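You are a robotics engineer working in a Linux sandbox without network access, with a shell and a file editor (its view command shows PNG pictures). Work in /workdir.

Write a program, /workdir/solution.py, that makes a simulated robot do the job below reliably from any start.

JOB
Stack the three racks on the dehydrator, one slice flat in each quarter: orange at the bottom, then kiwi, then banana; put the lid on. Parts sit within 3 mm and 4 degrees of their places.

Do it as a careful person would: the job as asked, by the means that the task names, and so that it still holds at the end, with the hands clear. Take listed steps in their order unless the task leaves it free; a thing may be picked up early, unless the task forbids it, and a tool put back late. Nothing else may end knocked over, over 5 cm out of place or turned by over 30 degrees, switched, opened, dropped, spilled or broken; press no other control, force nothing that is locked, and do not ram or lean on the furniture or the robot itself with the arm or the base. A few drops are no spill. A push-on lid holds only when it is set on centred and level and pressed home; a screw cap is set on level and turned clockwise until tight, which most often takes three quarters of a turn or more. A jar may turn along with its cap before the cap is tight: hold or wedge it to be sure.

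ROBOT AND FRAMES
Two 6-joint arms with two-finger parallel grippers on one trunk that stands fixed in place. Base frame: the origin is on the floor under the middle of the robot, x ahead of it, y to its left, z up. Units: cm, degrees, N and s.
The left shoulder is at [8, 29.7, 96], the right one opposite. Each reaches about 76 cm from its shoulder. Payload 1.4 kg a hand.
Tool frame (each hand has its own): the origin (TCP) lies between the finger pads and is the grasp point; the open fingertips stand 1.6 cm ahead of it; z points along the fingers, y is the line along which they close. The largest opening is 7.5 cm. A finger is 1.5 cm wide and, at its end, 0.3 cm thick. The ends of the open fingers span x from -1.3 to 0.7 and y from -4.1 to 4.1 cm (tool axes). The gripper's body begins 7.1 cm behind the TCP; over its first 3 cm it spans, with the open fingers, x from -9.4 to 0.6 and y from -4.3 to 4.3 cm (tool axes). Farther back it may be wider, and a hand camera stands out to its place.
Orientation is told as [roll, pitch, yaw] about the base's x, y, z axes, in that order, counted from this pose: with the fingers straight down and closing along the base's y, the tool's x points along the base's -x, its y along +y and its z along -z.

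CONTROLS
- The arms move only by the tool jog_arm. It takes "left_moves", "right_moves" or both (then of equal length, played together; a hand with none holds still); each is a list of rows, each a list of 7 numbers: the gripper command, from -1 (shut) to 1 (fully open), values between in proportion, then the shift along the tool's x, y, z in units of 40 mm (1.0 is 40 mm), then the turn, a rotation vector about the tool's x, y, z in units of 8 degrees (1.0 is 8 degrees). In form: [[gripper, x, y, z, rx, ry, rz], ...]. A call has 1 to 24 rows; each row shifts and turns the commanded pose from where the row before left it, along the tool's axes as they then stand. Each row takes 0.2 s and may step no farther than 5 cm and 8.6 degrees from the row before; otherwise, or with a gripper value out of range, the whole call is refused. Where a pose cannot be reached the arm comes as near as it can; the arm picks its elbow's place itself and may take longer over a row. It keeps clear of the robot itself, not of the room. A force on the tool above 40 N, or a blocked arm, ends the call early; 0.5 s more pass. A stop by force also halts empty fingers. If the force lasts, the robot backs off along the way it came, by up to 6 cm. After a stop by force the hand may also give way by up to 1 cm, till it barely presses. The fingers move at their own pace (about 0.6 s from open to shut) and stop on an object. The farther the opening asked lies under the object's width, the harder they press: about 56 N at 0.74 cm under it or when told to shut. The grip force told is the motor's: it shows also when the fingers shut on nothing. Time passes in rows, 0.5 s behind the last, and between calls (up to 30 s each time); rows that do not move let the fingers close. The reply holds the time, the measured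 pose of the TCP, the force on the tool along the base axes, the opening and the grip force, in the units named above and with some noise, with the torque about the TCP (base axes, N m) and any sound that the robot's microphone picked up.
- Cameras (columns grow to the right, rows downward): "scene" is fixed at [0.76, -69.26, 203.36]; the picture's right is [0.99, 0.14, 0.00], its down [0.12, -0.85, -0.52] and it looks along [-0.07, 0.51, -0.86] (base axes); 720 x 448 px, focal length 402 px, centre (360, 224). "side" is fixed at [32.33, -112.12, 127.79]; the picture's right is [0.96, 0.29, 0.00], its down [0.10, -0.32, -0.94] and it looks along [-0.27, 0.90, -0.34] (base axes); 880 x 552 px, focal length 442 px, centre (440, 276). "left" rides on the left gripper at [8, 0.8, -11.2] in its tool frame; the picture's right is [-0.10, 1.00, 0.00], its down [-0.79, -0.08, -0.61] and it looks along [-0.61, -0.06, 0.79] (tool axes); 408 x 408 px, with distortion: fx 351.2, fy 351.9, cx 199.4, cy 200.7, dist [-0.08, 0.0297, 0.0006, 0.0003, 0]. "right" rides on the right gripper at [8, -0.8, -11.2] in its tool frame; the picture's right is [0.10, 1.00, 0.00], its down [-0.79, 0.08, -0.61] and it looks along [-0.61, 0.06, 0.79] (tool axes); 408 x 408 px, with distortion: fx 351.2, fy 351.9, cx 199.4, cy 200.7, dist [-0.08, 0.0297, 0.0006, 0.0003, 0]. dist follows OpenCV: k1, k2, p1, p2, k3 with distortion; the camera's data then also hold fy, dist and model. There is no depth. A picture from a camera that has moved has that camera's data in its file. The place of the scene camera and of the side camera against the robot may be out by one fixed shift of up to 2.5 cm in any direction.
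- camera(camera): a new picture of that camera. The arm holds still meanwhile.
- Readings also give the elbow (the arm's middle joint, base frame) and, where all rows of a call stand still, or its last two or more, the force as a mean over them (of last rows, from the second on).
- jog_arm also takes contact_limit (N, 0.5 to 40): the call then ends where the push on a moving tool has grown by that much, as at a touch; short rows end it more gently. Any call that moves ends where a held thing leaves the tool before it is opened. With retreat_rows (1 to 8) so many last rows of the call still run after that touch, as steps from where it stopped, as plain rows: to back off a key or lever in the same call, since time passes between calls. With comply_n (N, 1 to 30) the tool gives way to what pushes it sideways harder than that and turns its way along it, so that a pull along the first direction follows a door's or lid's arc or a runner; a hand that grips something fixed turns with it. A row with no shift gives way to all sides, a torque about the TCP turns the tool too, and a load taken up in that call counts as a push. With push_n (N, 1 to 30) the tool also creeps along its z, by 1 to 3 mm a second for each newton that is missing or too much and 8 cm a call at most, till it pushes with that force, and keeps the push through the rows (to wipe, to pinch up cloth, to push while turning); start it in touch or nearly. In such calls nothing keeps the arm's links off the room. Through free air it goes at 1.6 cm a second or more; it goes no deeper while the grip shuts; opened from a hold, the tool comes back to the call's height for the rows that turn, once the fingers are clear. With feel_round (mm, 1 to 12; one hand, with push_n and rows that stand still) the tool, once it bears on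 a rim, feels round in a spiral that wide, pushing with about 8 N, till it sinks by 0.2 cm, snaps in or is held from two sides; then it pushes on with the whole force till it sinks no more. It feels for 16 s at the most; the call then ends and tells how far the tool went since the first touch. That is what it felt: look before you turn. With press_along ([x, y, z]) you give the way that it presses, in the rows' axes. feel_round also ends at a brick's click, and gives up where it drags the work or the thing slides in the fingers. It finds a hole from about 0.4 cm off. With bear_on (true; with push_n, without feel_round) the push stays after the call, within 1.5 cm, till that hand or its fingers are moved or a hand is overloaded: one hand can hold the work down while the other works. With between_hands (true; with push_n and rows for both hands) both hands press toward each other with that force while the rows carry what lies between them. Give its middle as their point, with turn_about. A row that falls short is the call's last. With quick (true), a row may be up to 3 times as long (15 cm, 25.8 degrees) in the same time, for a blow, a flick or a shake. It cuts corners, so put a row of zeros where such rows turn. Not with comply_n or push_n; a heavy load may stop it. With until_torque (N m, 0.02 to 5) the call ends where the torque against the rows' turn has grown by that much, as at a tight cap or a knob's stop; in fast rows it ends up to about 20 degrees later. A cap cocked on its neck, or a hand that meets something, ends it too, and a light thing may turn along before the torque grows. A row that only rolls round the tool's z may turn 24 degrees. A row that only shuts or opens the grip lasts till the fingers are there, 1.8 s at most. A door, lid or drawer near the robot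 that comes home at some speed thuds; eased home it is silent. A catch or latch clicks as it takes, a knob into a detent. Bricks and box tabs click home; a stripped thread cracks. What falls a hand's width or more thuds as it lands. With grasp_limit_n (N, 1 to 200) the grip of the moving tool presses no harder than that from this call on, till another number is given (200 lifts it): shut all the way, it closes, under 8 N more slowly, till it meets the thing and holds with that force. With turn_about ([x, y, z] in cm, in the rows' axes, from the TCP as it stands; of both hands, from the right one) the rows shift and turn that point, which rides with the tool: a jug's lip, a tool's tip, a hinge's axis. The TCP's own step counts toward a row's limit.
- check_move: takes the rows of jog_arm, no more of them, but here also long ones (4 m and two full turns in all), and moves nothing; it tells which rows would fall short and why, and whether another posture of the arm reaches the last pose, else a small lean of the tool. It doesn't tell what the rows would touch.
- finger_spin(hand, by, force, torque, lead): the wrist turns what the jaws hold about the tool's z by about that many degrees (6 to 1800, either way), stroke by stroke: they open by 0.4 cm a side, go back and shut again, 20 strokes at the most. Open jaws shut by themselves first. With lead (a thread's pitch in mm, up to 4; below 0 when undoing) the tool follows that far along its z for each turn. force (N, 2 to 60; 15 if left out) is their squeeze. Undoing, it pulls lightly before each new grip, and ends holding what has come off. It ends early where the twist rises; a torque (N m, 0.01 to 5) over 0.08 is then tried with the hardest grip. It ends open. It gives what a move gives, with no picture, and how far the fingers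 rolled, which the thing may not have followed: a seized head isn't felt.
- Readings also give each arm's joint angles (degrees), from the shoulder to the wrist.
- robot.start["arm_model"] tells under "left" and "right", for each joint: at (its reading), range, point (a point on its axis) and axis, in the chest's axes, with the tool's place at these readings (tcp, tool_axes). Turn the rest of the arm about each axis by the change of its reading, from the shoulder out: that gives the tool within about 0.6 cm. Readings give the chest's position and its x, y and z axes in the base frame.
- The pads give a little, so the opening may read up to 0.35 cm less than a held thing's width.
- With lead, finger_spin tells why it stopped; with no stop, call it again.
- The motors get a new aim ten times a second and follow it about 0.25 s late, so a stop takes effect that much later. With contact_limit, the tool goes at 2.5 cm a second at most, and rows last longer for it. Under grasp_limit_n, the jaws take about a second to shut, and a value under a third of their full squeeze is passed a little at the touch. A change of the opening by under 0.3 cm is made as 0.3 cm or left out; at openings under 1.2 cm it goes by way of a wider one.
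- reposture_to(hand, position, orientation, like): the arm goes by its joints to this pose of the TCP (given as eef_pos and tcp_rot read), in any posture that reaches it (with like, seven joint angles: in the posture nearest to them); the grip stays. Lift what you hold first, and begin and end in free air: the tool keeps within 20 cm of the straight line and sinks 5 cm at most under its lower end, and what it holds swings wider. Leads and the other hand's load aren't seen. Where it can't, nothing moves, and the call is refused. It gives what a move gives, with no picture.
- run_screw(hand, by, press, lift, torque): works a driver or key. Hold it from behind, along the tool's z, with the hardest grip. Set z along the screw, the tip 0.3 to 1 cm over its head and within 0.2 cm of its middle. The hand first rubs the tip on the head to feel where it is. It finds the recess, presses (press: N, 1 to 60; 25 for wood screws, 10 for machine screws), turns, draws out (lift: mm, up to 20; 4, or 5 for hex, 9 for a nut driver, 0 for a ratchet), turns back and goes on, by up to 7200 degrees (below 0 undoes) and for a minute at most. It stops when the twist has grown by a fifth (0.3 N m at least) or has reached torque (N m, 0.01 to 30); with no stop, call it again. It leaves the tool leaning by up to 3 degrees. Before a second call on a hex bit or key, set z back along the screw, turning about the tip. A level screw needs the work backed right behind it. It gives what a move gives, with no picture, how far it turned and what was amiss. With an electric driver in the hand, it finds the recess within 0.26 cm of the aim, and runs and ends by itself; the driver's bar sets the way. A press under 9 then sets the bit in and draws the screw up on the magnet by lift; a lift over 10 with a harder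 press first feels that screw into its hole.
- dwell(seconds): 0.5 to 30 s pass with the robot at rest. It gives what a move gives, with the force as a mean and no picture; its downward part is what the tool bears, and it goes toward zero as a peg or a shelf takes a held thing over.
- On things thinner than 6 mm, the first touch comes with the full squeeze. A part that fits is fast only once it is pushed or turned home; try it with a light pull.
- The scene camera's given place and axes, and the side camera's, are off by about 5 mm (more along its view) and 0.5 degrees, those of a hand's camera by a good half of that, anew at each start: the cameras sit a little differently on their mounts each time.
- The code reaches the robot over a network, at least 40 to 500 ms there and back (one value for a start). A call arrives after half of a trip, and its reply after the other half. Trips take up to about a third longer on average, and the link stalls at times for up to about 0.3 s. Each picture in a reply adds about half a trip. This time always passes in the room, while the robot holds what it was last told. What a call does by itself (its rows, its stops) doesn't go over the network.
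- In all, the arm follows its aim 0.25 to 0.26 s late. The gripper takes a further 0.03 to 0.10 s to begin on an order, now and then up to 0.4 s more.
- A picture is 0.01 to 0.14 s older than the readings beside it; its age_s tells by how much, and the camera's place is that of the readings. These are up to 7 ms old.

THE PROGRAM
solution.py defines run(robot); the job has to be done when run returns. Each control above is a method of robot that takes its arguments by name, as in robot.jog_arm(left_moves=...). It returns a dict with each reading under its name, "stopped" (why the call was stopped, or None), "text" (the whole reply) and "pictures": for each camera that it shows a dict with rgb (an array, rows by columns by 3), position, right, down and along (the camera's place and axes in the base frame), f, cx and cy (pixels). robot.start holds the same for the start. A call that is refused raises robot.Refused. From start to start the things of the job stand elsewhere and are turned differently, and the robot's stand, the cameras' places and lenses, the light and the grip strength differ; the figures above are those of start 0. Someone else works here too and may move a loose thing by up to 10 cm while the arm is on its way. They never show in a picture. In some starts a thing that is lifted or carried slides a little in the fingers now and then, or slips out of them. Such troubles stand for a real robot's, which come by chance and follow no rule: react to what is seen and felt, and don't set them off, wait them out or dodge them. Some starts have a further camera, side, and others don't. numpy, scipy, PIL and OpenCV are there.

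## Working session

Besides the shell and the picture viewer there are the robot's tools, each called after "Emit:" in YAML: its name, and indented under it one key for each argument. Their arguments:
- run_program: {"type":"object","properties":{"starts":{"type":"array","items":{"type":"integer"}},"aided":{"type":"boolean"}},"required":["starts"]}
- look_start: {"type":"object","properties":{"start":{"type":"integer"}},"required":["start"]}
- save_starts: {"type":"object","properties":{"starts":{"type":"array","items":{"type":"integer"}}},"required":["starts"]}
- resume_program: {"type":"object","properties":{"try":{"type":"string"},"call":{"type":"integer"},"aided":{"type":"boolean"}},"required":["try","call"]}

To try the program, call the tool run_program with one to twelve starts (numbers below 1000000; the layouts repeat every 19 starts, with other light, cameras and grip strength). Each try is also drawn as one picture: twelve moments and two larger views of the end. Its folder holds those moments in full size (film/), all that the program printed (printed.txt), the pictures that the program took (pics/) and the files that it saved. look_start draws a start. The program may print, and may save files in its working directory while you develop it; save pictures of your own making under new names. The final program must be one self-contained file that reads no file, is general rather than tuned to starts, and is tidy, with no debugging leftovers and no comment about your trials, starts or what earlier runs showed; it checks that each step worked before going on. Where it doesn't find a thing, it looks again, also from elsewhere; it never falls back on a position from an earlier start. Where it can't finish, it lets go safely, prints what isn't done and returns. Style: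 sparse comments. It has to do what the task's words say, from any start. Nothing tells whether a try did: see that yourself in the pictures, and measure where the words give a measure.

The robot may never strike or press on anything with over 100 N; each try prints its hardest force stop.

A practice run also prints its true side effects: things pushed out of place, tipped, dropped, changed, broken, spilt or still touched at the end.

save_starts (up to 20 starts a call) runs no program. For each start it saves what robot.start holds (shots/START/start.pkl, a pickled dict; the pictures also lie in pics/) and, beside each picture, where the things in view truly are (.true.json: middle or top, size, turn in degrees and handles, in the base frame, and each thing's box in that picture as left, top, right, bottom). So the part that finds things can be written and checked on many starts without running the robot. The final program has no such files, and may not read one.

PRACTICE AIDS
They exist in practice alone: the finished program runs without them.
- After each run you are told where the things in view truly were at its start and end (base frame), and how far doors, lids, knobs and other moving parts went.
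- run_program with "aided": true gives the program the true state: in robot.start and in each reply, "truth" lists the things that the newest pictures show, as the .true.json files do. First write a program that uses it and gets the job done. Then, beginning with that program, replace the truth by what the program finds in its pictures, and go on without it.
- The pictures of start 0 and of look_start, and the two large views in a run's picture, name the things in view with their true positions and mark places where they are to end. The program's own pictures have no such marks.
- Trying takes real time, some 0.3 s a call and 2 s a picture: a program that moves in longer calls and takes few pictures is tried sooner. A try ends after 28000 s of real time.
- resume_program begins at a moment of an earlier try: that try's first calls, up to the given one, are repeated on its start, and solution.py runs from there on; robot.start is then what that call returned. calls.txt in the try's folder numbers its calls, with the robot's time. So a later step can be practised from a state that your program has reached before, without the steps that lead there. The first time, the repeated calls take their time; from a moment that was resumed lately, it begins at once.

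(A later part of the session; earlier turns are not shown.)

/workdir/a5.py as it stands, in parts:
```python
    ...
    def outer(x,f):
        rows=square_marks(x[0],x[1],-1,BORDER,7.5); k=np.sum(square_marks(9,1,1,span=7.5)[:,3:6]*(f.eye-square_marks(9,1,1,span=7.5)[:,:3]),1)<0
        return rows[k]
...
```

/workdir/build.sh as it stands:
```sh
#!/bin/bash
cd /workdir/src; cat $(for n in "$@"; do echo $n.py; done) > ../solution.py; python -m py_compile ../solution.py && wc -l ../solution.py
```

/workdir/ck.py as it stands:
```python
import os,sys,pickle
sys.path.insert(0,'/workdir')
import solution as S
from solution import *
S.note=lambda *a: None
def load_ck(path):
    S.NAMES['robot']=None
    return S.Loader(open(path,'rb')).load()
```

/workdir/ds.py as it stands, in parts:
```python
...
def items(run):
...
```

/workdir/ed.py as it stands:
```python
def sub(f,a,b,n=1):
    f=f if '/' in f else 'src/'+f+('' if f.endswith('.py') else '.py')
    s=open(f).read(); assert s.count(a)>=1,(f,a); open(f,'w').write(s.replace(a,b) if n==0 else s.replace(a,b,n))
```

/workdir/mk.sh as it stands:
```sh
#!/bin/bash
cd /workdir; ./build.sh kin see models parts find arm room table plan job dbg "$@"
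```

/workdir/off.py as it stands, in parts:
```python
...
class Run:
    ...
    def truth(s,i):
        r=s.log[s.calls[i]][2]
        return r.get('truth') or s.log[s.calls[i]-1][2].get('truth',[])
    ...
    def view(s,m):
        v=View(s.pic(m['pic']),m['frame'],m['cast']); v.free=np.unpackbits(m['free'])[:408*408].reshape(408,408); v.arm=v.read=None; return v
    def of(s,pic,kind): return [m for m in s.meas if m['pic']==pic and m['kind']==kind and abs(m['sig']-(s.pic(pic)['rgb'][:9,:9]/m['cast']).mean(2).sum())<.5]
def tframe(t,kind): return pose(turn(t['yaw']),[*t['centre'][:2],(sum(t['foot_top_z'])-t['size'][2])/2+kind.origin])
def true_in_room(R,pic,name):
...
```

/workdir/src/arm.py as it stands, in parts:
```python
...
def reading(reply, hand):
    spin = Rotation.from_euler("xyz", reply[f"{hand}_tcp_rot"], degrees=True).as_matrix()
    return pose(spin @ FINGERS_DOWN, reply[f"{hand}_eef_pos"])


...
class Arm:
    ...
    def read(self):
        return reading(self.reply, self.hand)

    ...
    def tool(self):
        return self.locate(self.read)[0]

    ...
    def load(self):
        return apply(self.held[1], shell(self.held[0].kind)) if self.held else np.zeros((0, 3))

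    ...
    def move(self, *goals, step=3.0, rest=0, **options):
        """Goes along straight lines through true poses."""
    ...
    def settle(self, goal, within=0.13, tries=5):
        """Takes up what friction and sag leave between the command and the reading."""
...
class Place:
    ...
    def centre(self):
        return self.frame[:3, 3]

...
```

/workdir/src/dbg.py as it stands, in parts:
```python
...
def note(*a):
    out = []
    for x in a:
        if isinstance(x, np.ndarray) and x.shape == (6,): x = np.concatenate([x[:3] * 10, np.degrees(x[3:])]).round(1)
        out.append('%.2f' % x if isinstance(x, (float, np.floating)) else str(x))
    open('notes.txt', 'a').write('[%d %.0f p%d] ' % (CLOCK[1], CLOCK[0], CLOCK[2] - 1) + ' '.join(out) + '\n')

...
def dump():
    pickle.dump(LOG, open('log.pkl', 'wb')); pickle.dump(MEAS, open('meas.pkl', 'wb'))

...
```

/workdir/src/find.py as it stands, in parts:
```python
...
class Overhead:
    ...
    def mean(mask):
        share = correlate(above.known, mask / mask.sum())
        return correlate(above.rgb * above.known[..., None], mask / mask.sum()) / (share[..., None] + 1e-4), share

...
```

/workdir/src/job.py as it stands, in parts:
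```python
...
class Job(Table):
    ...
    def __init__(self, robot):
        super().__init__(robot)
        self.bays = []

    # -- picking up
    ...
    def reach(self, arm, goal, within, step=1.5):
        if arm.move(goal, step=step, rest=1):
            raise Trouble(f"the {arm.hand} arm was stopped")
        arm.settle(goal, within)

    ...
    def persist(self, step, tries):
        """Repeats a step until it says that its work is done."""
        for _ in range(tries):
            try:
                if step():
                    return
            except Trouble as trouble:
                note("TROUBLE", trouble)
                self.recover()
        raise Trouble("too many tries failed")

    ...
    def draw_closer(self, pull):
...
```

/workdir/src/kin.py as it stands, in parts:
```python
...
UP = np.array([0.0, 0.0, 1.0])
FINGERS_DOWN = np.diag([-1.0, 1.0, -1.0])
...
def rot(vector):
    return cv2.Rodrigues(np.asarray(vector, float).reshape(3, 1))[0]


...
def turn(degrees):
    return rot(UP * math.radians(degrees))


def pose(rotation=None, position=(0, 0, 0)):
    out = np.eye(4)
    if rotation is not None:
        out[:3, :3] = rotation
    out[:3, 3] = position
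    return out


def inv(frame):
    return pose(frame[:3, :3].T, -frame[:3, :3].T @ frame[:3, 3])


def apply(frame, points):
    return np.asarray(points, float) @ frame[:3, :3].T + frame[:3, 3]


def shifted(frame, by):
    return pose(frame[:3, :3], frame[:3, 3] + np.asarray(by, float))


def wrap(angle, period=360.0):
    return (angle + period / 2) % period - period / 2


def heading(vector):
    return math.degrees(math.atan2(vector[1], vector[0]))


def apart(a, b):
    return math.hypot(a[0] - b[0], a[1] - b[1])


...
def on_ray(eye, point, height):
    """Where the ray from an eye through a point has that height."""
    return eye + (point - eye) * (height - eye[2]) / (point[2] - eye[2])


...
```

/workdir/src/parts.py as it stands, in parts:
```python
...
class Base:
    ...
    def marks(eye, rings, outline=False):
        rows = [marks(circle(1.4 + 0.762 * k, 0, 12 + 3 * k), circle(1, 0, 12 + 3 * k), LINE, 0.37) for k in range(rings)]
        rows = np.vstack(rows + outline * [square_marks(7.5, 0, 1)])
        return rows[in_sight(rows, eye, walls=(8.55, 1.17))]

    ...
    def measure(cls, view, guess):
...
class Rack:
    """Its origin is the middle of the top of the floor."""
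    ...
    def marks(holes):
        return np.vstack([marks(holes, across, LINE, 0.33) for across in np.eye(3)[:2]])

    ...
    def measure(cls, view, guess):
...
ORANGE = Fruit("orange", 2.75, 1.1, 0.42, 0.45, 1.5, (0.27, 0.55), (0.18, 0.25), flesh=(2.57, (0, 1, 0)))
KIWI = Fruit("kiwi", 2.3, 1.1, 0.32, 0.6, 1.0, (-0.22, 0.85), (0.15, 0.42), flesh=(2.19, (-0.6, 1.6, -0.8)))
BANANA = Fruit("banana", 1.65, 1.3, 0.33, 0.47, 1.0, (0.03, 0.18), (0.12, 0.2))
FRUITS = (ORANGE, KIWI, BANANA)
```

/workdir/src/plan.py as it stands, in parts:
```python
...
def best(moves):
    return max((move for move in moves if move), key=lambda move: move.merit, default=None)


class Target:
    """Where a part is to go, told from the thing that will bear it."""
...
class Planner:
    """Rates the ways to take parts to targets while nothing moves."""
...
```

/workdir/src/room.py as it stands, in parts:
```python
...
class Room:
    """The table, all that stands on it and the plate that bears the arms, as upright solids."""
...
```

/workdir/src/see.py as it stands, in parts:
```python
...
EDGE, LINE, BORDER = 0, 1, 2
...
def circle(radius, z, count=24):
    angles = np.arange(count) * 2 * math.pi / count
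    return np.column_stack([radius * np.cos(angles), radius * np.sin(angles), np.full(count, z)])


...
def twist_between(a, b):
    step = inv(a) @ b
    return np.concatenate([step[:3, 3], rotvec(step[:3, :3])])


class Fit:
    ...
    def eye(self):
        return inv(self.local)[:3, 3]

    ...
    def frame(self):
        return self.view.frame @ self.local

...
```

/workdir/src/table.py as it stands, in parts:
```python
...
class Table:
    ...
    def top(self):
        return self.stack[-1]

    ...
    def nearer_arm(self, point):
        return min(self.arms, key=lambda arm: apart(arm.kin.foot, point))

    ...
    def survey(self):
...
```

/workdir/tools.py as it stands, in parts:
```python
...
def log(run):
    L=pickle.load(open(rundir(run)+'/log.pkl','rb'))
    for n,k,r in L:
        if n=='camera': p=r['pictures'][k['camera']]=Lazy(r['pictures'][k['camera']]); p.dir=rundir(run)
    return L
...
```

```bash
cd /workdir && cat > st2.py <<'EOF'
import sys,re,glob,pickle,numpy as np
from ck import *
np.set_printoptions(precision=1,suppress=True,linewidth=200,sign=' ',floatmode='fixed')
def nums(s): return np.array([float(x) for x in re.findall(r'-?\d+\.?\d*',s)])
rows=[]
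for run in sys.argv[1:]:
  for d in sorted(glob.glob('runs/%03d_start*'%int(run))):
    if d.endswith('023_start6'): continue
    mv=None; L=pickle.load(open(d+'/log.pkl','rb'))
    for l in open(d+'/notes.txt'):
        w=l.split()
        if len(w)<4: continue
        if w[3]=='MOVE': mv=w; to=nums(l.split(' to ')[1])[:3]
        if w[3]=='rack': rack=w[4]
        if w[3]=='load': load=nums(l.split('[')[2])
        if w[3]=='at' and w[4]=='grasp': gr=nums(l.split('[')[2])[:3]; G=reading(L[int(w[0][1:])][2],mv[5])
        if w[3]=='at' and w[4]=='put': put=nums(l.split('[')[2])[:3]; k=int(w[0][1:]); T=reading(L[k][2],mv[5]); tp=nums(l.split('T[')[1])
        if w[3]=='laid' and mv[-1]=='True':
            n=nums(l.split('laid')[1])
            if len(n)<5: continue
            tr=L[int(w[0][1:])][2]['truth']; rk=min((t for t in tr if 'rack' in t['name']),key=lambda t:np.linalg.norm(t['centre']-to))
            ts=min((t for t in tr if mv[4] in t['name']),key=lambda t:np.linalg.norm(t['centre']-to))
            te=turn(rk['yaw'])@[*(n[3:5]-4.38*np.sign(n[3:5])),0]*10
            H=turn(-(heading(T[:3,1])-90)); 
            r=dict(kind=mv[4],lean=int(mv[8]),meas=(H@[*n[:2],0])[:2],true=(H@te)[:2],put=-(H@T[:3,:3]@put),rel=(H@(ts['centre']-tp[:3]))*10,load=H@T[:3,:3]@FINGERS_DOWN@rot([0,np.radians(int(mv[8])),0])@load[:3],gr=-(turn(90-heading(G[:3,1]))@G[:3,:3]@gr))
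            rows.append(r); r['s']=' '.join(map(str,(d[9:],w[2],mv[4][0],mv[8],'meas',r['meas'],'true',r['true'],'hand',r['put'],'release',r['rel'],'load',load[:3],load[4:5],rack)))
for k in ('orange','kiwi','banana'):
    R=sorted([r for r in rows if r['kind']==k],key=lambda r:r['lean'])
    if len(rows)<70:
        for r in R: print(r['s'])
    for key in('meas','true','put','rel'): print(k,key,np.mean([r[key] for r in R],0),np.std([r[key] for r in R],0))
    print(' meas-true',np.mean([r['meas']-r['true'] for r in R],0),np.std([r['meas']-r['true'] for r in R],0),'true-hand',np.std([r['true']-r['put'][:2] for r in R],0))
EOF
python st2.py 23 2>&1 | tail -80 | cut -c1-170
```

```text
start13 p39] o 0 meas [-1.0 -0.7] true [-1.0 -1.1] hand [-0.3 -0.5  1.0] release [ 0.0  0.0 -2.0] load [-0.2  0.0  1.1] [ 0.3] 0.99
start4 p46] o 0 meas [ 0.7  1.4] true [ 1.0  2.0] hand [-0.5  0.8  1.0] release [ 0.9 -0.3 -2.0] load [-1.1  0.1  0.7] [ 0.5] 1.00
start13 p42] o 20 meas [ 0.5 -0.1] true [ 0.6 -0.1] hand [ 0.2 -0.3  0.3] release [ 0.0  0.0 -1.0] load [-2.4  0.1  1.3] [ 1.3] 1.00
start15 p34] o 24 meas [-0.2 -0.3] true [-0.7 -0.6] hand [ 0.1  0.1  0.6] release [-0.8 -0.6 -1.0] load [-1.3  0.0  2.5] [-0.0] 1.00
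start16 p31] o 24 meas [ 2.5  0.3] true [ 1.5  0.5] hand [-0.4  0.1  1.2] release [ 0.0  0.0  0.0] load [-2.1  0.2 -1.7] [ 1.5] 1.00
start4 p40] o 24 meas [ 0.1 -0.1] true [ 0.2  0.8] hand [ 0.1 -0.7  0.4] release [ 0.0  0.0 -1.0] load [-1.1  0.1  0.7] [-0.2] 1.00
start0 p31] o 28 meas [-0.5 -0.7] true [-0.3 -0.4] hand [-0.3  0.1  1.5] release [ 0.0  0.0 -3.0] load [-1.4  0.1  1.3] [-0.0] 0.99
start0 p37] o 28 meas [ 1.4  0.7] true [ 1.5  1.0] hand [ 0.6  0.6  0.6] release [ 0.0  0.0 -1.0] load [ 1.1 -0.1  1.7] [-0.2] 1.00
start12 p31] o 28 meas [-2.7  1.0] true [-3.0  1.2] hand [ 0.1 -0.1  0.5] release [ 0.9  1.1 -4.0] load [ 1.5 -0.0  1.5] [ 0.7] 1.00
start13 p31] o 28 meas [-0.3 -0.1] true [-0.8 -0.0] hand [-0.2  0.1  1.5] release [ 0.0  0.0 -2.0] load [ 0.4  0.0  1.6] [-0.2] none
start13 p36] o 28 meas [ 0.7 -0.5] true [-0.4  0.8] hand [-0.4 -0.4  2.0] release [ 0.0  0.0 -2.0] load [-0.6 -0.0  1.5] [-0.2] none
start15 p40] o 28 meas [-1.1  0.0] true [-1.9  0.6] hand [-0.6  0.3  0.8] release [ 0.0  0.0 -1.0] load [-0.8  0.1  1.0] [ 0.2] 1.00
start4 p37] o 28 meas [-0.1 -1.5] true [ 0.7 -0.4] hand [ 0.6  0.2  0.3] release [ 0.0  0.0  0.0] load [-1.3  0.3  1.5] [-0.1] 1.00
start4 p43] o 28 meas [ 0.1  0.4] true [-0.3 -0.1] hand [ 1.0  0.2  0.5] release [ 0.0  0.0 -1.0] load [-1.8 -0.1  1.8] [-0.3] 1.00
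start0 p34] o 32 meas [ 0.6  0.9] true [-0.3 -0.4] hand [-0.5  0.7  0.2] release [ 0.0  0.0 -1.0] load [ 0.6 -0.0  2.3] [-0.5] 1.00
start15 p31] o 32 meas [-0.1  0.3] true [-0.7 -0.7] hand [ 0.2  0.4  1.4] release [-0.7 -0.8 -2.0] load [-2.8  0.1  1.5] [-0.5] 0.99
start16 p34] o 32 meas [ 0.6  1.2] true [ 0.4  1.3] hand [ 0.2  0.2  1.1] release [ 0.0  0.0 -1.0] load [ 0.2  0.0  0.4] [-0.3] 1.00
start12 p34] o 36 meas [ 1.1 -0.3] true [ 1.3 -0.4] hand [-0.1  0.0  1.9] release [ 0.0  0.0 -3.0] load [ 2.8 -0.1  0.7] [ 0.7] 1.00
start12 p48] o 36 meas [-0.0  1.2] true [-0.3  1.0] hand [ 0.7  0.6  2.8] release [-1.0  0.2 -4.0] load [ 4.0  0.1  0.7] [ 0.3] 1.00
start15 p37] o 36 meas [ 0.2 -0.3] true [-2.2 -0.8] hand [-0.3  0.1  0.2] release [ 0.0  0.0 -1.0] load [-1.1  0.2  2.7] [-0.4] 1.00
start16 p37] o 36 meas [ 1.1  0.2] true [ 0.3 -0.3] hand [ 0.6  0.6  1.3] release [ 0.0  0.0 -1.0] load [-0.2  0.1 -0.3] [-0.1] none
start16 p40] o 36 meas [-0.3 -0.2] true [-0.1 -2.5] hand [-0.9 -0.5  1.2] release [ 0.0  0.0 -2.0] load [-1.7  0.1  2.3] [-0.4] 1.00
start12 p38] o 40 meas [ 3.0  0.2] true [ 1.9 -0.7] hand [ 0.1  0.3  2.1] release [ 0.0  0.0 -2.0] load [ 0.6  0.1  0.5] [-0.1] 1.00
start12 p41] o 40 meas [ 0.4 -0.2] true [ 0.4 -0.1] hand [ 0.1  0.6  0.8] release [ 0.0  0.0 -2.0] load [ 1.1  0.1  0.8] [-0.4] 0.99
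start12 p45] o 40 meas [ 1.4  0.8] true [-0.1 -0.4] hand [-0.4  0.4  0.8] release [ 0.0  0.0 -1.0] load [ 0.5 -0.1 -0.5] [-0.3] 1.00
orange meas [ 0.3  0.1] [ 1.1  0.7]
orange true [-0.1  0.0] [ 1.1  0.9]
orange put [-0.0  0.2  1.0] [ 0.5  0.4  0.7]
orange rel [-0.0 -0.0 -1.6] [ 0.4  0.3  1.0]
 meas-true [ 0.4  0.1] [ 0.7  0.8] true-hand [ 1.1  0.9]
start13 p51] k 4 meas [ 0.2  0.1] true [ 0.4 -0.8] hand [ 0.2 -0.1  0.7] release [ 0.0  0.0 -1.0] load [-0.7  0.1  1.2] [ 0.4] 1.00
start4 p61] k 4 meas [-0.5 -0.3] true [-0.7  0.4] hand [-0.3  0.4 -0.0] release [ 0.0  0.0 -1.0] load [ 0.5  0.0 -0.0] [-0.0] 1.00
start13 p54] k 24 meas [-0.9 -1.8] true [-1.4 -0.8] hand [ 0.0 -0.4  0.5] release [ 0.0  0.0 -1.0] load [ 0.8 -0.0 -0.0] [-0.2] none
start13 p57] k 24 meas [-0.6 -0.1] true [-1.2  1.4] hand [-0.4 -0.1  1.1] release [ 0.0  0.0 -2.0] load [-0.7 -0.0  1.3] [ 0.0] none
start16 p49] k 24 meas [ 1.0  0.9] true [ 1.1  0.1] hand [ 0.2  0.8  0.4] release [ 0.0  0.0  0.0] load [-0.8  0.0  1.6] [ 0.3] 1.00
start16 p52] k 24 meas [-0.8  0.9] true [-1.0  1.0] hand [-0.4  0.5  0.6] release [ 0.0  0.0 -2.0] load [-0.9  0.2  1.2] [ 0.4] 1.00
start4 p58] k 24 meas [-0.7 -1.0] true [-0.6 -1.1] hand [ 0.9 -0.3  0.7] release [ 0.3  0.9 -2.0] load [ 1.0  0.1 -0.4] [-0.1] 1.00
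start13 p60] k 28 meas [ 0.7  0.0] true [ 0.3 -0.8] hand [ 0.3 -0.7  0.4] release [ 0.0  0.0 -1.0] load [ 1.2 -0.0 -0.5] [ 0.2] 1.00
start15 p49] k 28 meas [ 1.5 -1.0] true [ 0.7 -0.5] hand [ 0.8 -0.1  1.5] release [ 0.0  0.0 -3.0] load [ 0.1  0.1  0.1] [ 0.1] 1.00
start15 p52] k 28 meas [ 0.6 -0.6] true [ 1.0 -0.3] hand [ 0.6 -0.2  1.1] release [ 0.0  0.0 -2.0] load [-0.6 -0.0  0.7] [ 0.8] 1.00
start15 p55] k 28 meas [ 1.1 -0.3] true [-1.3  1.6] hand [-0.3  0.0  0.2] release [ 0.8  0.6 -1.0] load [ 0.0 -0.1  0.8] [ 0.3] 1.00
start15 p58] k 28 meas [-0.2 -0.0] true [-0.2  1.0] hand [-0.4  0.0  0.8] release [ 0.0  0.0 -2.0] load [ 1.2 -0.1  1.1] [ 0.1] 1.00
start16 p55] k 28 meas [ 0.4 -0.1] true [-1.2  0.5] hand [ 0.1 -0.2  0.9] release [ 0.0  0.0 -2.0] load [-0.6  0.1  0.9] [-0.0] 1.00
start16 p60] k 36 meas [ 1.6 -0.6] true [ 1.1 -1.4] hand [ 1.1 -0.5  1.2] release [ 0.0  0.0 -2.0] load [ 3.4 -0.1 -0.5] [ 0.2] 1.00
kiwi meas [ 0.2 -0.3] [ 0.8  0.7]
kiwi true [-0.2  0.0] [ 0.9  0.9]
kiwi put [ 0.2 -0.1  0.7] [ 0.5  0.4  0.4]
kiwi rel [ 0.1  0.1 -1.6] [ 0.2  0.3  0.7]
 meas-true [ 0.5 -0.3] [ 0.7  0.9] true-hand [ 0.7  0.8]
start13 p69] b 12 meas [ 0.8 -1.7] true [ 0.6 -2.2] hand [ 0.4 -0.4  0.7] release [ 0.0  0.0  0.0] load [-2.3  0.3  4.2] [ 0.2] 1.00
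start13 p72] b 12 meas [-0.9 -1.7] true [-1.9 -1.3] hand [-0.7 -0.5  0.3] release [ 0.0  0.0 -2.0] load [-5.0 -1.0  1.0] [] 0.99
start13 p75] b 12 meas [-1.0 -0.3] true [-1.3 -1.4] hand [-0.1 -0.1  1.7] release [ 0.0  0.0 -4.0] load [ 0.9  0.1 -0.2] [ 2.0] 1.00
start13 p78] b 12 meas [-0.5 -0.3] true [-1.5 -0.6] hand [ 0.5  0.2  0.3] release [ 0.0  0.0 -2.0] load [ 0.4  0.1 -0.1] [ 1.8] 1.00
start15 p73] b 12 meas [-0.9  0.7] true [-1.2  0.1] hand [-0.1  0.4  0.8] release [ 0.1 -1.0 -3.0] load [ 1.5 -0.2  0.5] [ 2.0] 1.00
start16 p72] b 12 meas [-1.2 -2.5] true [-1.1 -3.0] hand [-0.2  0.1  0.5] release [-0.8 -1.2 -2.0] load [ 3.9 -0.1  1.5] [ 1.9] 1.00
start16 p75] b 12 meas [-0.8 -0.5] true [-1.8 -1.2] hand [-0.3  0.3  1.2] release [ 0.0  0.0 -3.0] load [ 0.9  0.2 -0.1] [ 2.0] 1.00
start15 p70] b 16 meas [ 0.0 -1.5] true [-1.2 -1.6] hand [ 1.1 -0.2  0.6] release [-1.0  0.2 -2.0] load [ 0.3 -0.1  1.0] [ 2.0] 1.00
start16 p78] b 24 meas [ 3.8 -1.0] true [ 1.9 -0.3] hand [-0.0 -0.5  1.8] release [ 0.0  0.0  0.0] load [-2.5  0.1 -5.3] [ 1.9] 1.00
start16 p81] b 24 meas [-0.8 -0.5] true [-2.3 -0.3] hand [-0.1 -0.0  0.5] release [-0.0  1.0 -2.0] load [-0.9  0.1 -0.1] [ 1.5] 1.00
start16 p84] b 24 meas [ 0.7 -0.2] true [-0.1 -0.7] hand [ 0.7 -0.2  1.2] release [ 0.0  0.0 -2.0] load [ 1.5 -0.0 -1.6] [-0.5] 1.00
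start15 p76] b 28 meas [-1.0 -0.2] true [-1.2  0.7] hand [ 0.3 -0.2  0.6] release [ 0.0  0.0 -3.0] load [ 0.0 -0.0  1.2] [ 0.9] 1.00
start15 p79] b 28 meas [-2.0 -0.7] true [-2.8  0.1] hand [-0.7 -0.2 -0.1] release [ 0.0  0.0 -2.0] load [ 0.6 -0.0  0.3] [ 0.4] 1.00
banana meas [-0.3 -0.8] [ 1.4  0.8]
banana true [-1.1 -0.9] [ 1.2  1.0]
banana put [ 0.1 -0.1  0.8] [ 0.5  0.3  0.5]
banana rel [-0.1 -0.1 -2.1] [ 0.3  0.5  1.1]
 meas-true [ 0.8  0.1] [ 0.6  0.6] true-hand [ 1.1  1.0]
```

```bash
cd /workdir && cat > h1.py <<'EOF'
from off import *
import sys,re
rows={f.name:[] for f in FRUITS}
for run in [(23,s) for s in (0,4,12,13,15,16)]:
    R=Run(run)
    for pic in sorted({m['pic'] for m in R.meas if m['pic']>26}):
        rk=[m for m in R.of(pic,'rack') if m['fit'] and m['fit'][0][2,3]>80]
        if not rk: continue
        F=rk[-1]['fit'][0]; T=R.truth(pic); racks=[t for t in T if 'rack' in t['name'] and abs(t['foot_top_z'][0]+.4-F[2,3])<1.2]
        if not racks: continue
        r=tframe(racks[0],Rack); d=heading(F[:3,0])-heading(r[:3,0]); F=F@pose(turn(-(d-wrap(d,90))))
        L=inv(rk[-1]['frame'])@F; eye=inv(L)[:3,3]
        f=FRUITS[int(round((F[2,3]-82.2)/3.3))] if F[2,3]<90.5 else None
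        for m in R.of(pic,f.name) if f else []:
            if not m['fit']: continue
            p=(inv(L)@inv(m['frame'])@m['fit'][0])[:3,3]; q=on_ray(eye,p,f.origin)
            ts=[t for t in T if f.name in t['name'] and np.linalg.norm(apply(inv(r),tframe(t,f)[:3,3])-q)<.5 and abs(t['foot_top_z'][0]-r[2,3])<.11]
            if ts: rows[f.name].append(((run,tuple(ts[0]['centre'])),q[:2],(q-eye)[:2]/(eye[2]-q[2]),apply(inv(r),tframe(ts[0],f)[:3,3])[:2],p[2]-f.origin,np.linalg.norm(p-eye),pic))
pickle.dump(rows,open('inrack.pkl','wb'))
for name,R in rows.items():
    ids=sorted({r[0] for r in R}); A=[];b=[]
    for r in R:
        for k in (0,1):
            a=np.zeros(2*len(ids)+1); a[2*ids.index(r[0])+k]=1; a[-1]=r[2][k]; A.append(a); b.append(r[1][k])
    A=np.array(A);b=np.array(b); x=np.linalg.lstsq(A,b,rcond=None)[0]; res=b-A@x
    e=np.array([r[1]-r[3] for r in R]).ravel(); t=A[:,-1]
    print(name,len(R),len(ids),'height mm %.2f'%(10*x[-1]),'res mm %.2f max %.2f'%(10*np.sqrt((res**2).sum()/(len(b)-len(x))),10*abs(res).max()),'by truth %.2f'%(10*e@t/(t@t)),'size-height',np.percentile([10*r[4] for r in R],[10,50,90]))
    for i in np.argsort(-abs(res))[:4]: print('   ',R[i//2][0][0],R[i//2][-1],R[i//2][2],10*res[i])
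EOF
time python h1.py 2>&1 | tail -30 | cut -c1-200
```

```text
orange 57 24 height mm 0.26 res mm 0.07 max 0.16 by truth 0.23 size-height [-0.1   0.92  2.23]
    (23, 15) 40 [0.36 1.72] -0.1605219695146065
    (23, 4) 40 [-0.44  1.56] -0.15469846954265343
    (23, 4) 40 [-0.44  1.56] -0.1467294972305666
    (23, 15) 40 [0.36 1.72] -0.12617788786141837
kiwi 135 18 height mm 0.26 res mm 0.04 max 0.19 by truth 0.29 size-height [-0.65 -0.32  0.4 ]
    (23, 4) 61 [-0.88  0.94] 0.19077610977290327
    (23, 16) 60 [0.69 2.11] -0.14267982359291054
    (23, 4) 95 [-0.1   0.64] -0.12511178403790346
    (23, 4) 58 [-0.65  0.72] 0.1089651536594527
banana 71 13 height mm 0.73 res mm 0.09 max 0.29 by truth 0.98 size-height [-2.1  -1.58 -1.09]
    (23, 16) 84 [-0.52  0.89] 0.2877675231886556
    (23, 16) 81 [-0.03  0.93] -0.24130187967410066
    (23, 15) 76 [0.1  1.08] -0.2406643649093887
    (23, 16) 85 [-0.22  1.1 ] -0.237776084860446
real	0m2.270s
user	0m2.374s
sys	0m0.090s
```

```bash
cd /workdir && cat > h2.py <<'EOF'
from off import *
items={f.name:[] for f in FRUITS}
for run in [(23,s) for s in (0,4,12,13,15,16)]+[(16,9)]:
    R=Run(run)
    for pic in sorted({m['pic'] for m in R.meas if m['pic']>26 and (run!=(23,4) or m['pic']<66)}):
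        rk=[m for m in R.of(pic,'rack') if m['fit'] and m['fit'][0][2,3]>80]
        if not rk: continue
        F=rk[-1]['fit'][0]; L=inv(rk[-1]['frame'])@F
        f=FRUITS[int(round((F[2,3]-82.2)/3.3))] if F[2,3]<90.5 else None
        for m in R.of(pic,f.name) if f else []:
            if not m['fit']: continue
            p=(inv(L)@inv(m['frame'])@m['fit'][0])[:3,3]
            ts=[t for t in R.truth(pic) if f.name in t['name'] and np.linalg.norm(t['centre']-m['fit'][0][:3,3])<2.2]
            if ts and abs(p[2]-f.origin)<.6: items[f.name].append(((run,tuple(ts[0]['centre'])),R.view(m),m['guess'],L@pose(turn(-(heading(F[:3,0])-wrap(heading(F[:3,0]),90))))))
def ev(f):
    R=[]
    for i,v,g,L in items[f.name]:
        fit=f.measure(v,g)
        if not fit: continue
        eye=inv(L)[:3,3]; p=(inv(L)@fit.local)[:3,3]; q=on_ray(eye,p,f.origin); R.append((i,q[:2],(q-eye)[:2]/(eye[2]-q[2]),p[2]-f.origin,fit.share))
    ids=sorted({r[0] for r in R}); A=[];b=[]
    for r in R:
        for k in (0,1):
            a=np.zeros(2*len(ids)+1); a[2*ids.index(r[0])+k]=1; a[-1]=r[2][k]; A.append(a); b.append(r[1][k])
    A=np.array(A);b=np.array(b); x=np.linalg.lstsq(A,b,rcond=None)[0]; res=b-A@x
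    return f.name,len(R),'h %.2f'%(10*x[-1]),'res %.2f'%(10*np.sqrt((res**2).sum()/(len(b)-len(x)))),np.percentile([10*r[3] for r in R],[10,50,90]),np.mean([r[4] for r in R]).round(3)
for top,bot,rad in((0,1.3,1.65),(0,1.2,1.65),(0,1.2,1.63),(.05,1.15,1.65),(.05,1.15,1.64),(.03,1.17,1.64)):
    def mk(eye,gap):
        out=circle(1,0,48); return marks(rad*out-np.outer(np.where(out@eye>rad,bot,top),UP),-out,BORDER)
    BANANA.marks=mk; print(top,bot,rad,*ev(BANANA))
for r in (2.57,2.585): ORANGE.flesh=(r,ORANGE.flesh[1]); print(r,*ev(ORANGE))
for r in (2.19,2.18): KIWI.flesh=(r,KIWI.flesh[1]); print(r,*ev(KIWI))
EOF
time python h2.py 2>&1 | tail -30 | cut -c1-200
cat > h3.py <<'EOF'
from ck import *
import glob,sys
for d in sorted(glob.glob('runs/%03d_start*'%int(sys.argv[1]))):
    j=load_ck(max(glob.glob(d+'/ck*.pkl'),key=lambda f:int(f.split('ck')[-1][:-4])))
    L=pickle.load(open(d+'/log.pkl','rb')); T=[r['truth'] for n,k,r in L if r.get('truth')]; B=[t for TT in T for t in TT if 'base' in t['name']][-1]['centre']
    print(d[5:],[((p.centre-j.stack[0].centre)[:2]*10).round(1).tolist() for p in j.stack[1:]],[((np.array(t['centre'])-B)[:2]*10).round().tolist() for t in sorted(T[-1],key=lambda t:t['centre'][2]) if 'rack' in t['name'] and apart(t['centre'],B)<2])
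EOF
python h3.py 23 2>&1 | tail | cut -c1-200
```

```text
0 1.3 1.65 banana 84 h 0.69 res 0.09 [-2.11 -1.55 -1.05] 0.964
0 1.2 1.65 banana 84 h 0.34 res 0.09 [-0.62  0.19  1.07] 0.967
0 1.2 1.63 banana 84 h 0.33 res 0.09 [0.92 1.64 2.35] 0.964
0.05 1.15 1.65 banana 84 h 0.49 res 0.09 [1.19 2.   3.38] 0.963
0.05 1.15 1.64 banana 84 h 0.50 res 0.09 [2.02 2.75 4.08] 0.962
0.03 1.17 1.64 banana 84 h 0.44 res 0.09 [1.27 2.02 3.03] 0.966
2.57 orange 69 h 0.28 res 0.06 [-0.08  0.92  2.22] 0.991
2.585 orange 69 h 0.28 res 0.06 [-0.89  0.14  1.38] 0.991
2.19 kiwi 71 h 0.23 res 0.05 [-0.79 -0.5  -0.15] 0.999
2.18 kiwi 71 h 0.23 res 0.05 [-0.18  0.18  0.54] 0.999
023_start0 [[0.2, 0.1]] [[0.0, 0.0]]
023_start12 [[-0.3, -0.4]] [[1.0, 0.0]]
023_start13 [[-0.2, -0.3], [1.1, 0.4], [2.2, 1.3]] [[0.0, -1.0], [2.0, 0.0], [3.0, 1.0]]
023_start15 [[0.2, -0.9], [0.5, -1.0], [1.8, -1.8]] [[1.0, -1.0], [1.0, -1.0], [2.0, -2.0]]
023_start16 [[0.2, -0.4], [1.7, 1.3], [0.9, 2.8]] [[1.0, 1.0], [2.0, 2.0], [1.0, 2.0]]
023_start4 [[0.4, 0.0], [1.6, -0.1]] [[1.0, -1.0], [2.0, -1.0]]
023_start6 [[2.0, -8.0]] [[1.0, -1.0]]
real	0m14.842s
user	0m14.344s
sys	0m0.700s
```

```bash
cd /workdir && python - <<'EOF'
from ed import sub
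sub('parts','np.outer(out @ eye > self.radius, self.origin * UP)','np.outer(out @ eye > self.radius, (self.origin - 0.1) * UP)')
sub('parts','flesh=(2.57,','flesh=(2.585,'); sub('parts','flesh=(2.19,','flesh=(2.18,')
sub('table','[:3, 3], other.kind.origin)','[:3, 3], other.kind.origin + 0.025)')
sub('arm','PLAY = math.radians(0.12)','PLAY = math.radians(0.09)')
sub('table','places = self.stack + self.loose + [self.tray]','places = self.stack[-1:] + self.loose + [self.tray]')
sub('table','for place in self.stack + self.loose if not','for place in self.stack[-1:] + self.loose if not')
sub('table','Room(self.stack, self.height)','Room([self.top], self.height)',0)
sub('job','-0.7 * ray * np.clip((seen - held)[:3, 3] @ ray, -0.35, 0.35)','-0.5 * ray * np.clip((seen - held)[:3, 3] @ ray, -0.3, 0.3)')
# seating
sub('job','''        self.reach(arm, shifted(goal, 1.4 * UP), 0.12)
        for limit in (6, 12, 18):
            stopped = arm.move(shifted(goal, -0.4 * UP), step=0.25, rest=1, contact_limit=limit)
            note("lower", twist_between(goal, arm.tool), arm.tool[2, 3] - goal[2, 3], "F", arm.reply[f"{arm.hand}_ft_force"])
            if not stopped or arm.tool[2, 3] < goal[2, 3] + 0.15:
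                break
''','''        self.reach(arm, shifted(goal, 1.3 * UP), 0.12)
        for limit in (6, 12, 18):
            if not arm.move(shifted(goal, 0.2 * UP), step=0.25, rest=1, contact_limit=limit):
                break
        if target.exact and arm.tool[2, 3] < goal[2, 3] + 0.45:
            arm.settle(shifted(goal, 0.2 * UP), 0.08)
        note("lower", twist_between(goal, arm.tool), arm.tool[2, 3] - goal[2, 3], "F", arm.reply[f"{arm.hand}_ft_force"])
        arm.move(shifted(goal, -(0.1 if target.exact else 0.4) * UP), step=0.2, rest=1, contact_limit=6)
        note("lower", twist_between(goal, arm.tool), arm.tool[2, 3] - goal[2, 3], "F", arm.reply[f"{arm.hand}_ft_force"])
''')
sub('job','''        seat, planner = Target(kind, self.top, pose(None, rise * UP)), Planner(self)
''','''        seat, planner = Target(kind, self.top, pose(None, rise * UP + self.toward_axis())), Planner(self)
''')
sub('job','''    def check_top(self):''','''    def toward_axis(self):
        """A small shift from the middle of the top rack that keeps the stack plumb over the dehydrator."""
        offset = apply(inv(self.top.frame), self.stack[0].centre) * [1, 1, 0]
        return np.clip(offset, -0.1, 0.1) * (np.linalg.norm(offset) < 0.6)

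    def check_top(self):''')
sub('job','''        quarters = [Target(fruit, self.top, pose(None, quarter + fruit.origin * UP)) for quarter in Rack.quarters]
''','''        middles = Rack.quarters + fruit.origin * UP + self.toward_axis() / 2
        quarters = [Target(fruit, self.top, pose(None, middle)) for middle in middles]
''')
sub('job','self.tolerance += 0.04','self.tolerance = min(self.tolerance + 0.02, 0.3)')
sub('job','self.tolerance = 0.3\n','self.tolerance = 0.18\n'); sub('dbg','job.tolerance = 0.3','job.tolerance = 0.18')
# pulls
sub('plan','''        if part.kind is Rack:
            wall = 8.6 / np.abs(way @ part.frame[:3, :2]).max()
            for lean, inside, depth in itertools.product((28, 36, 44, 50, 55), (1.4, 2, 2.6, 3.2, 3.8), (1.2, 2.0)):
                idle = inside - (depth - 0.3) * math.tan(math.radians(lean))
                yield depth - lean / 30 - idle, part.centre + (wall - inside) * way + (Rack.top - depth) * UP, lean, idle
''','''        if part.kind is not Lid:
            wall = 8.6 / np.abs(way @ part.frame[:3, :2]).max()
            leans, depths = ((28, 36, 44, 50, 55), (1.2, 2.0)) if part.kind is Rack else ((4, 12, 20, 28, 36), (0.85,))
            for lean, inside, depth in itertools.product(leans, (1.4, 2, 2.6, 3.2, 3.8), depths):
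                idle = inside - (depth - 0.3) * math.tan(math.radians(lean))
                yield depth - lean / 30 - idle, part.centre + (wall - inside) * way + (part.kind.top - depth) * UP, lean, idle
''')
sub('plan','''    def pull(self, part):
        """The best way to draw a part closer, a rack by its near wall, the lid by its top."""
''','''    def pull(self, part, wanted):
        """The best way to draw a part closer by about that shift, the lid by its top, the others by their near wall."""
''')
sub('plan','''        toward = heading(arm.kin.foot - part.centre)
        lengths = np.arange(0.5, np.clip(apart(arm.kin.foot, part.centre) - (56 if part.kind is Rack else 62), 6, 18), 0.5)
''','''        toward, lengths = heading(wanted), np.arange(0.5, np.linalg.norm(wanted) + 0.1, 0.5)
''')
sub('plan','lean if part.kind is Rack else max(lean - 1.5 * gain, 28)','max(lean - 1.5 * gain, 28) if part.kind is Lid else lean')
sub('job','''        pull = best(planner.pull(part) for part in parts)
''','''        pull = best(planner.pull(part, self.inward(part.centre, 56 if kind is Rack else 62, 5.5, 17.5)) for part in parts)
''')
sub('job','''        if part.kind is Rack:
            self.reach(arm, shifted(start, 2.2 * UP), 0.3)
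            self.reach(arm, start, 0.3)
''','''        if part.kind is not Lid:
            self.reach(arm, shifted(start, 2.2 * UP), 0.3)
            self.reach(arm, start, 0.2)
''')
sub('job','-0.6 * way * (part.kind is Rack)','-0.6 * way * (part.kind is not Lid)')
sub('job','''    def sits(self''','''    def inward(self, point, easy, least, most):
        """The shift that brings a point within `easy` of the nearer arm."""
        foot = self.nearer_arm(point).kin.foot
        return turn(heading(foot - point))[:, 0] * np.clip(apart(foot, point) - easy, least, most)

    def fetch_base(self, home):
        """One step toward a dehydrator whose far quarters the hands reach well. It stays close to its home."""
        self.check_top()
        most = 3.8 - apart(self.top.centre, home)
        shifts = [self.inward(point, 58.5, 0, max(most, 0)) for point in apply(self.top.frame, Rack.quarters)]
        length = np.linalg.norm(shifts, axis=1).max()
        pull = length > 1.4 and Planner(self).pull(self.top, turn(heading(sum(shifts)))[:, 0] * length)
        if pull:
            self.draw_closer(pull)
        return not pull

    def sits(self''')
sub('job','''        self.survey()
''','''        self.survey()
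        self.check_top()
        self.persist(functools.partial(self.fetch_base, self.top.centre.copy()), 4)
''')
EOF
grep -n "check_top" src/job.py
```

```text
261:        self.check_top()
281:    def check_top(self):
291:            self.check_top()
353:            self.check_top()
386:        self.check_top()
```

```bash
cd /workdir && python - <<'EOF'
from ed import sub
sub('job','''        self.check_top()
        self.persist(functools.partial(self.fetch_base, self.top.centre.copy()), 4)
''','')
s=open('src/job.py').read(); a=s.index('    def fetch_base'); b=s.index('    def sits(')
s=s[:a]+'''    def fetch_base(self):
        """Draws the dehydrator a little closer if its far quarters are hard to reach. True if it tried."""
        shifts = [self.inward(point, 58.5, 0, self.base_leeway) for point in apply(self.top.frame, Rack.quarters)]
        length, before = np.linalg.norm(shifts, axis=1).max(), self.top.centre.copy()
        pull = length > 1.4 and Planner(self).pull(self.top, turn(heading(sum(shifts)))[:, 0] * length)
        if pull:
            self.base_leeway -= 1
            self.draw_closer(pull)
            self.base_leeway = max(self.base_leeway - apart(before, self.top.centre), 0)
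        return bool(pull)

'''+s[b:]; open('src/job.py','w').write(s)
sub('job','        self.bays = []\n','        self.bays, self.base_leeway, self.tolerance = [], 3.6, None\n')
sub('job','''            self.check_top()
        rise =''','''            self.check_top()
            if self.top.kind is Base and self.fetch_base():
                return False
        rise =''')
sub('job','''        for _ in range(tries):
            try:
                if step():
                    return
            except Trouble as trouble:
''','''        for _ in range(tries):
            try:
                if step():
                    return
            except Trouble as trouble:
''')
EOF
./mk.sh; python -c "import solution"
```

```text
2041 ../solution.py
```

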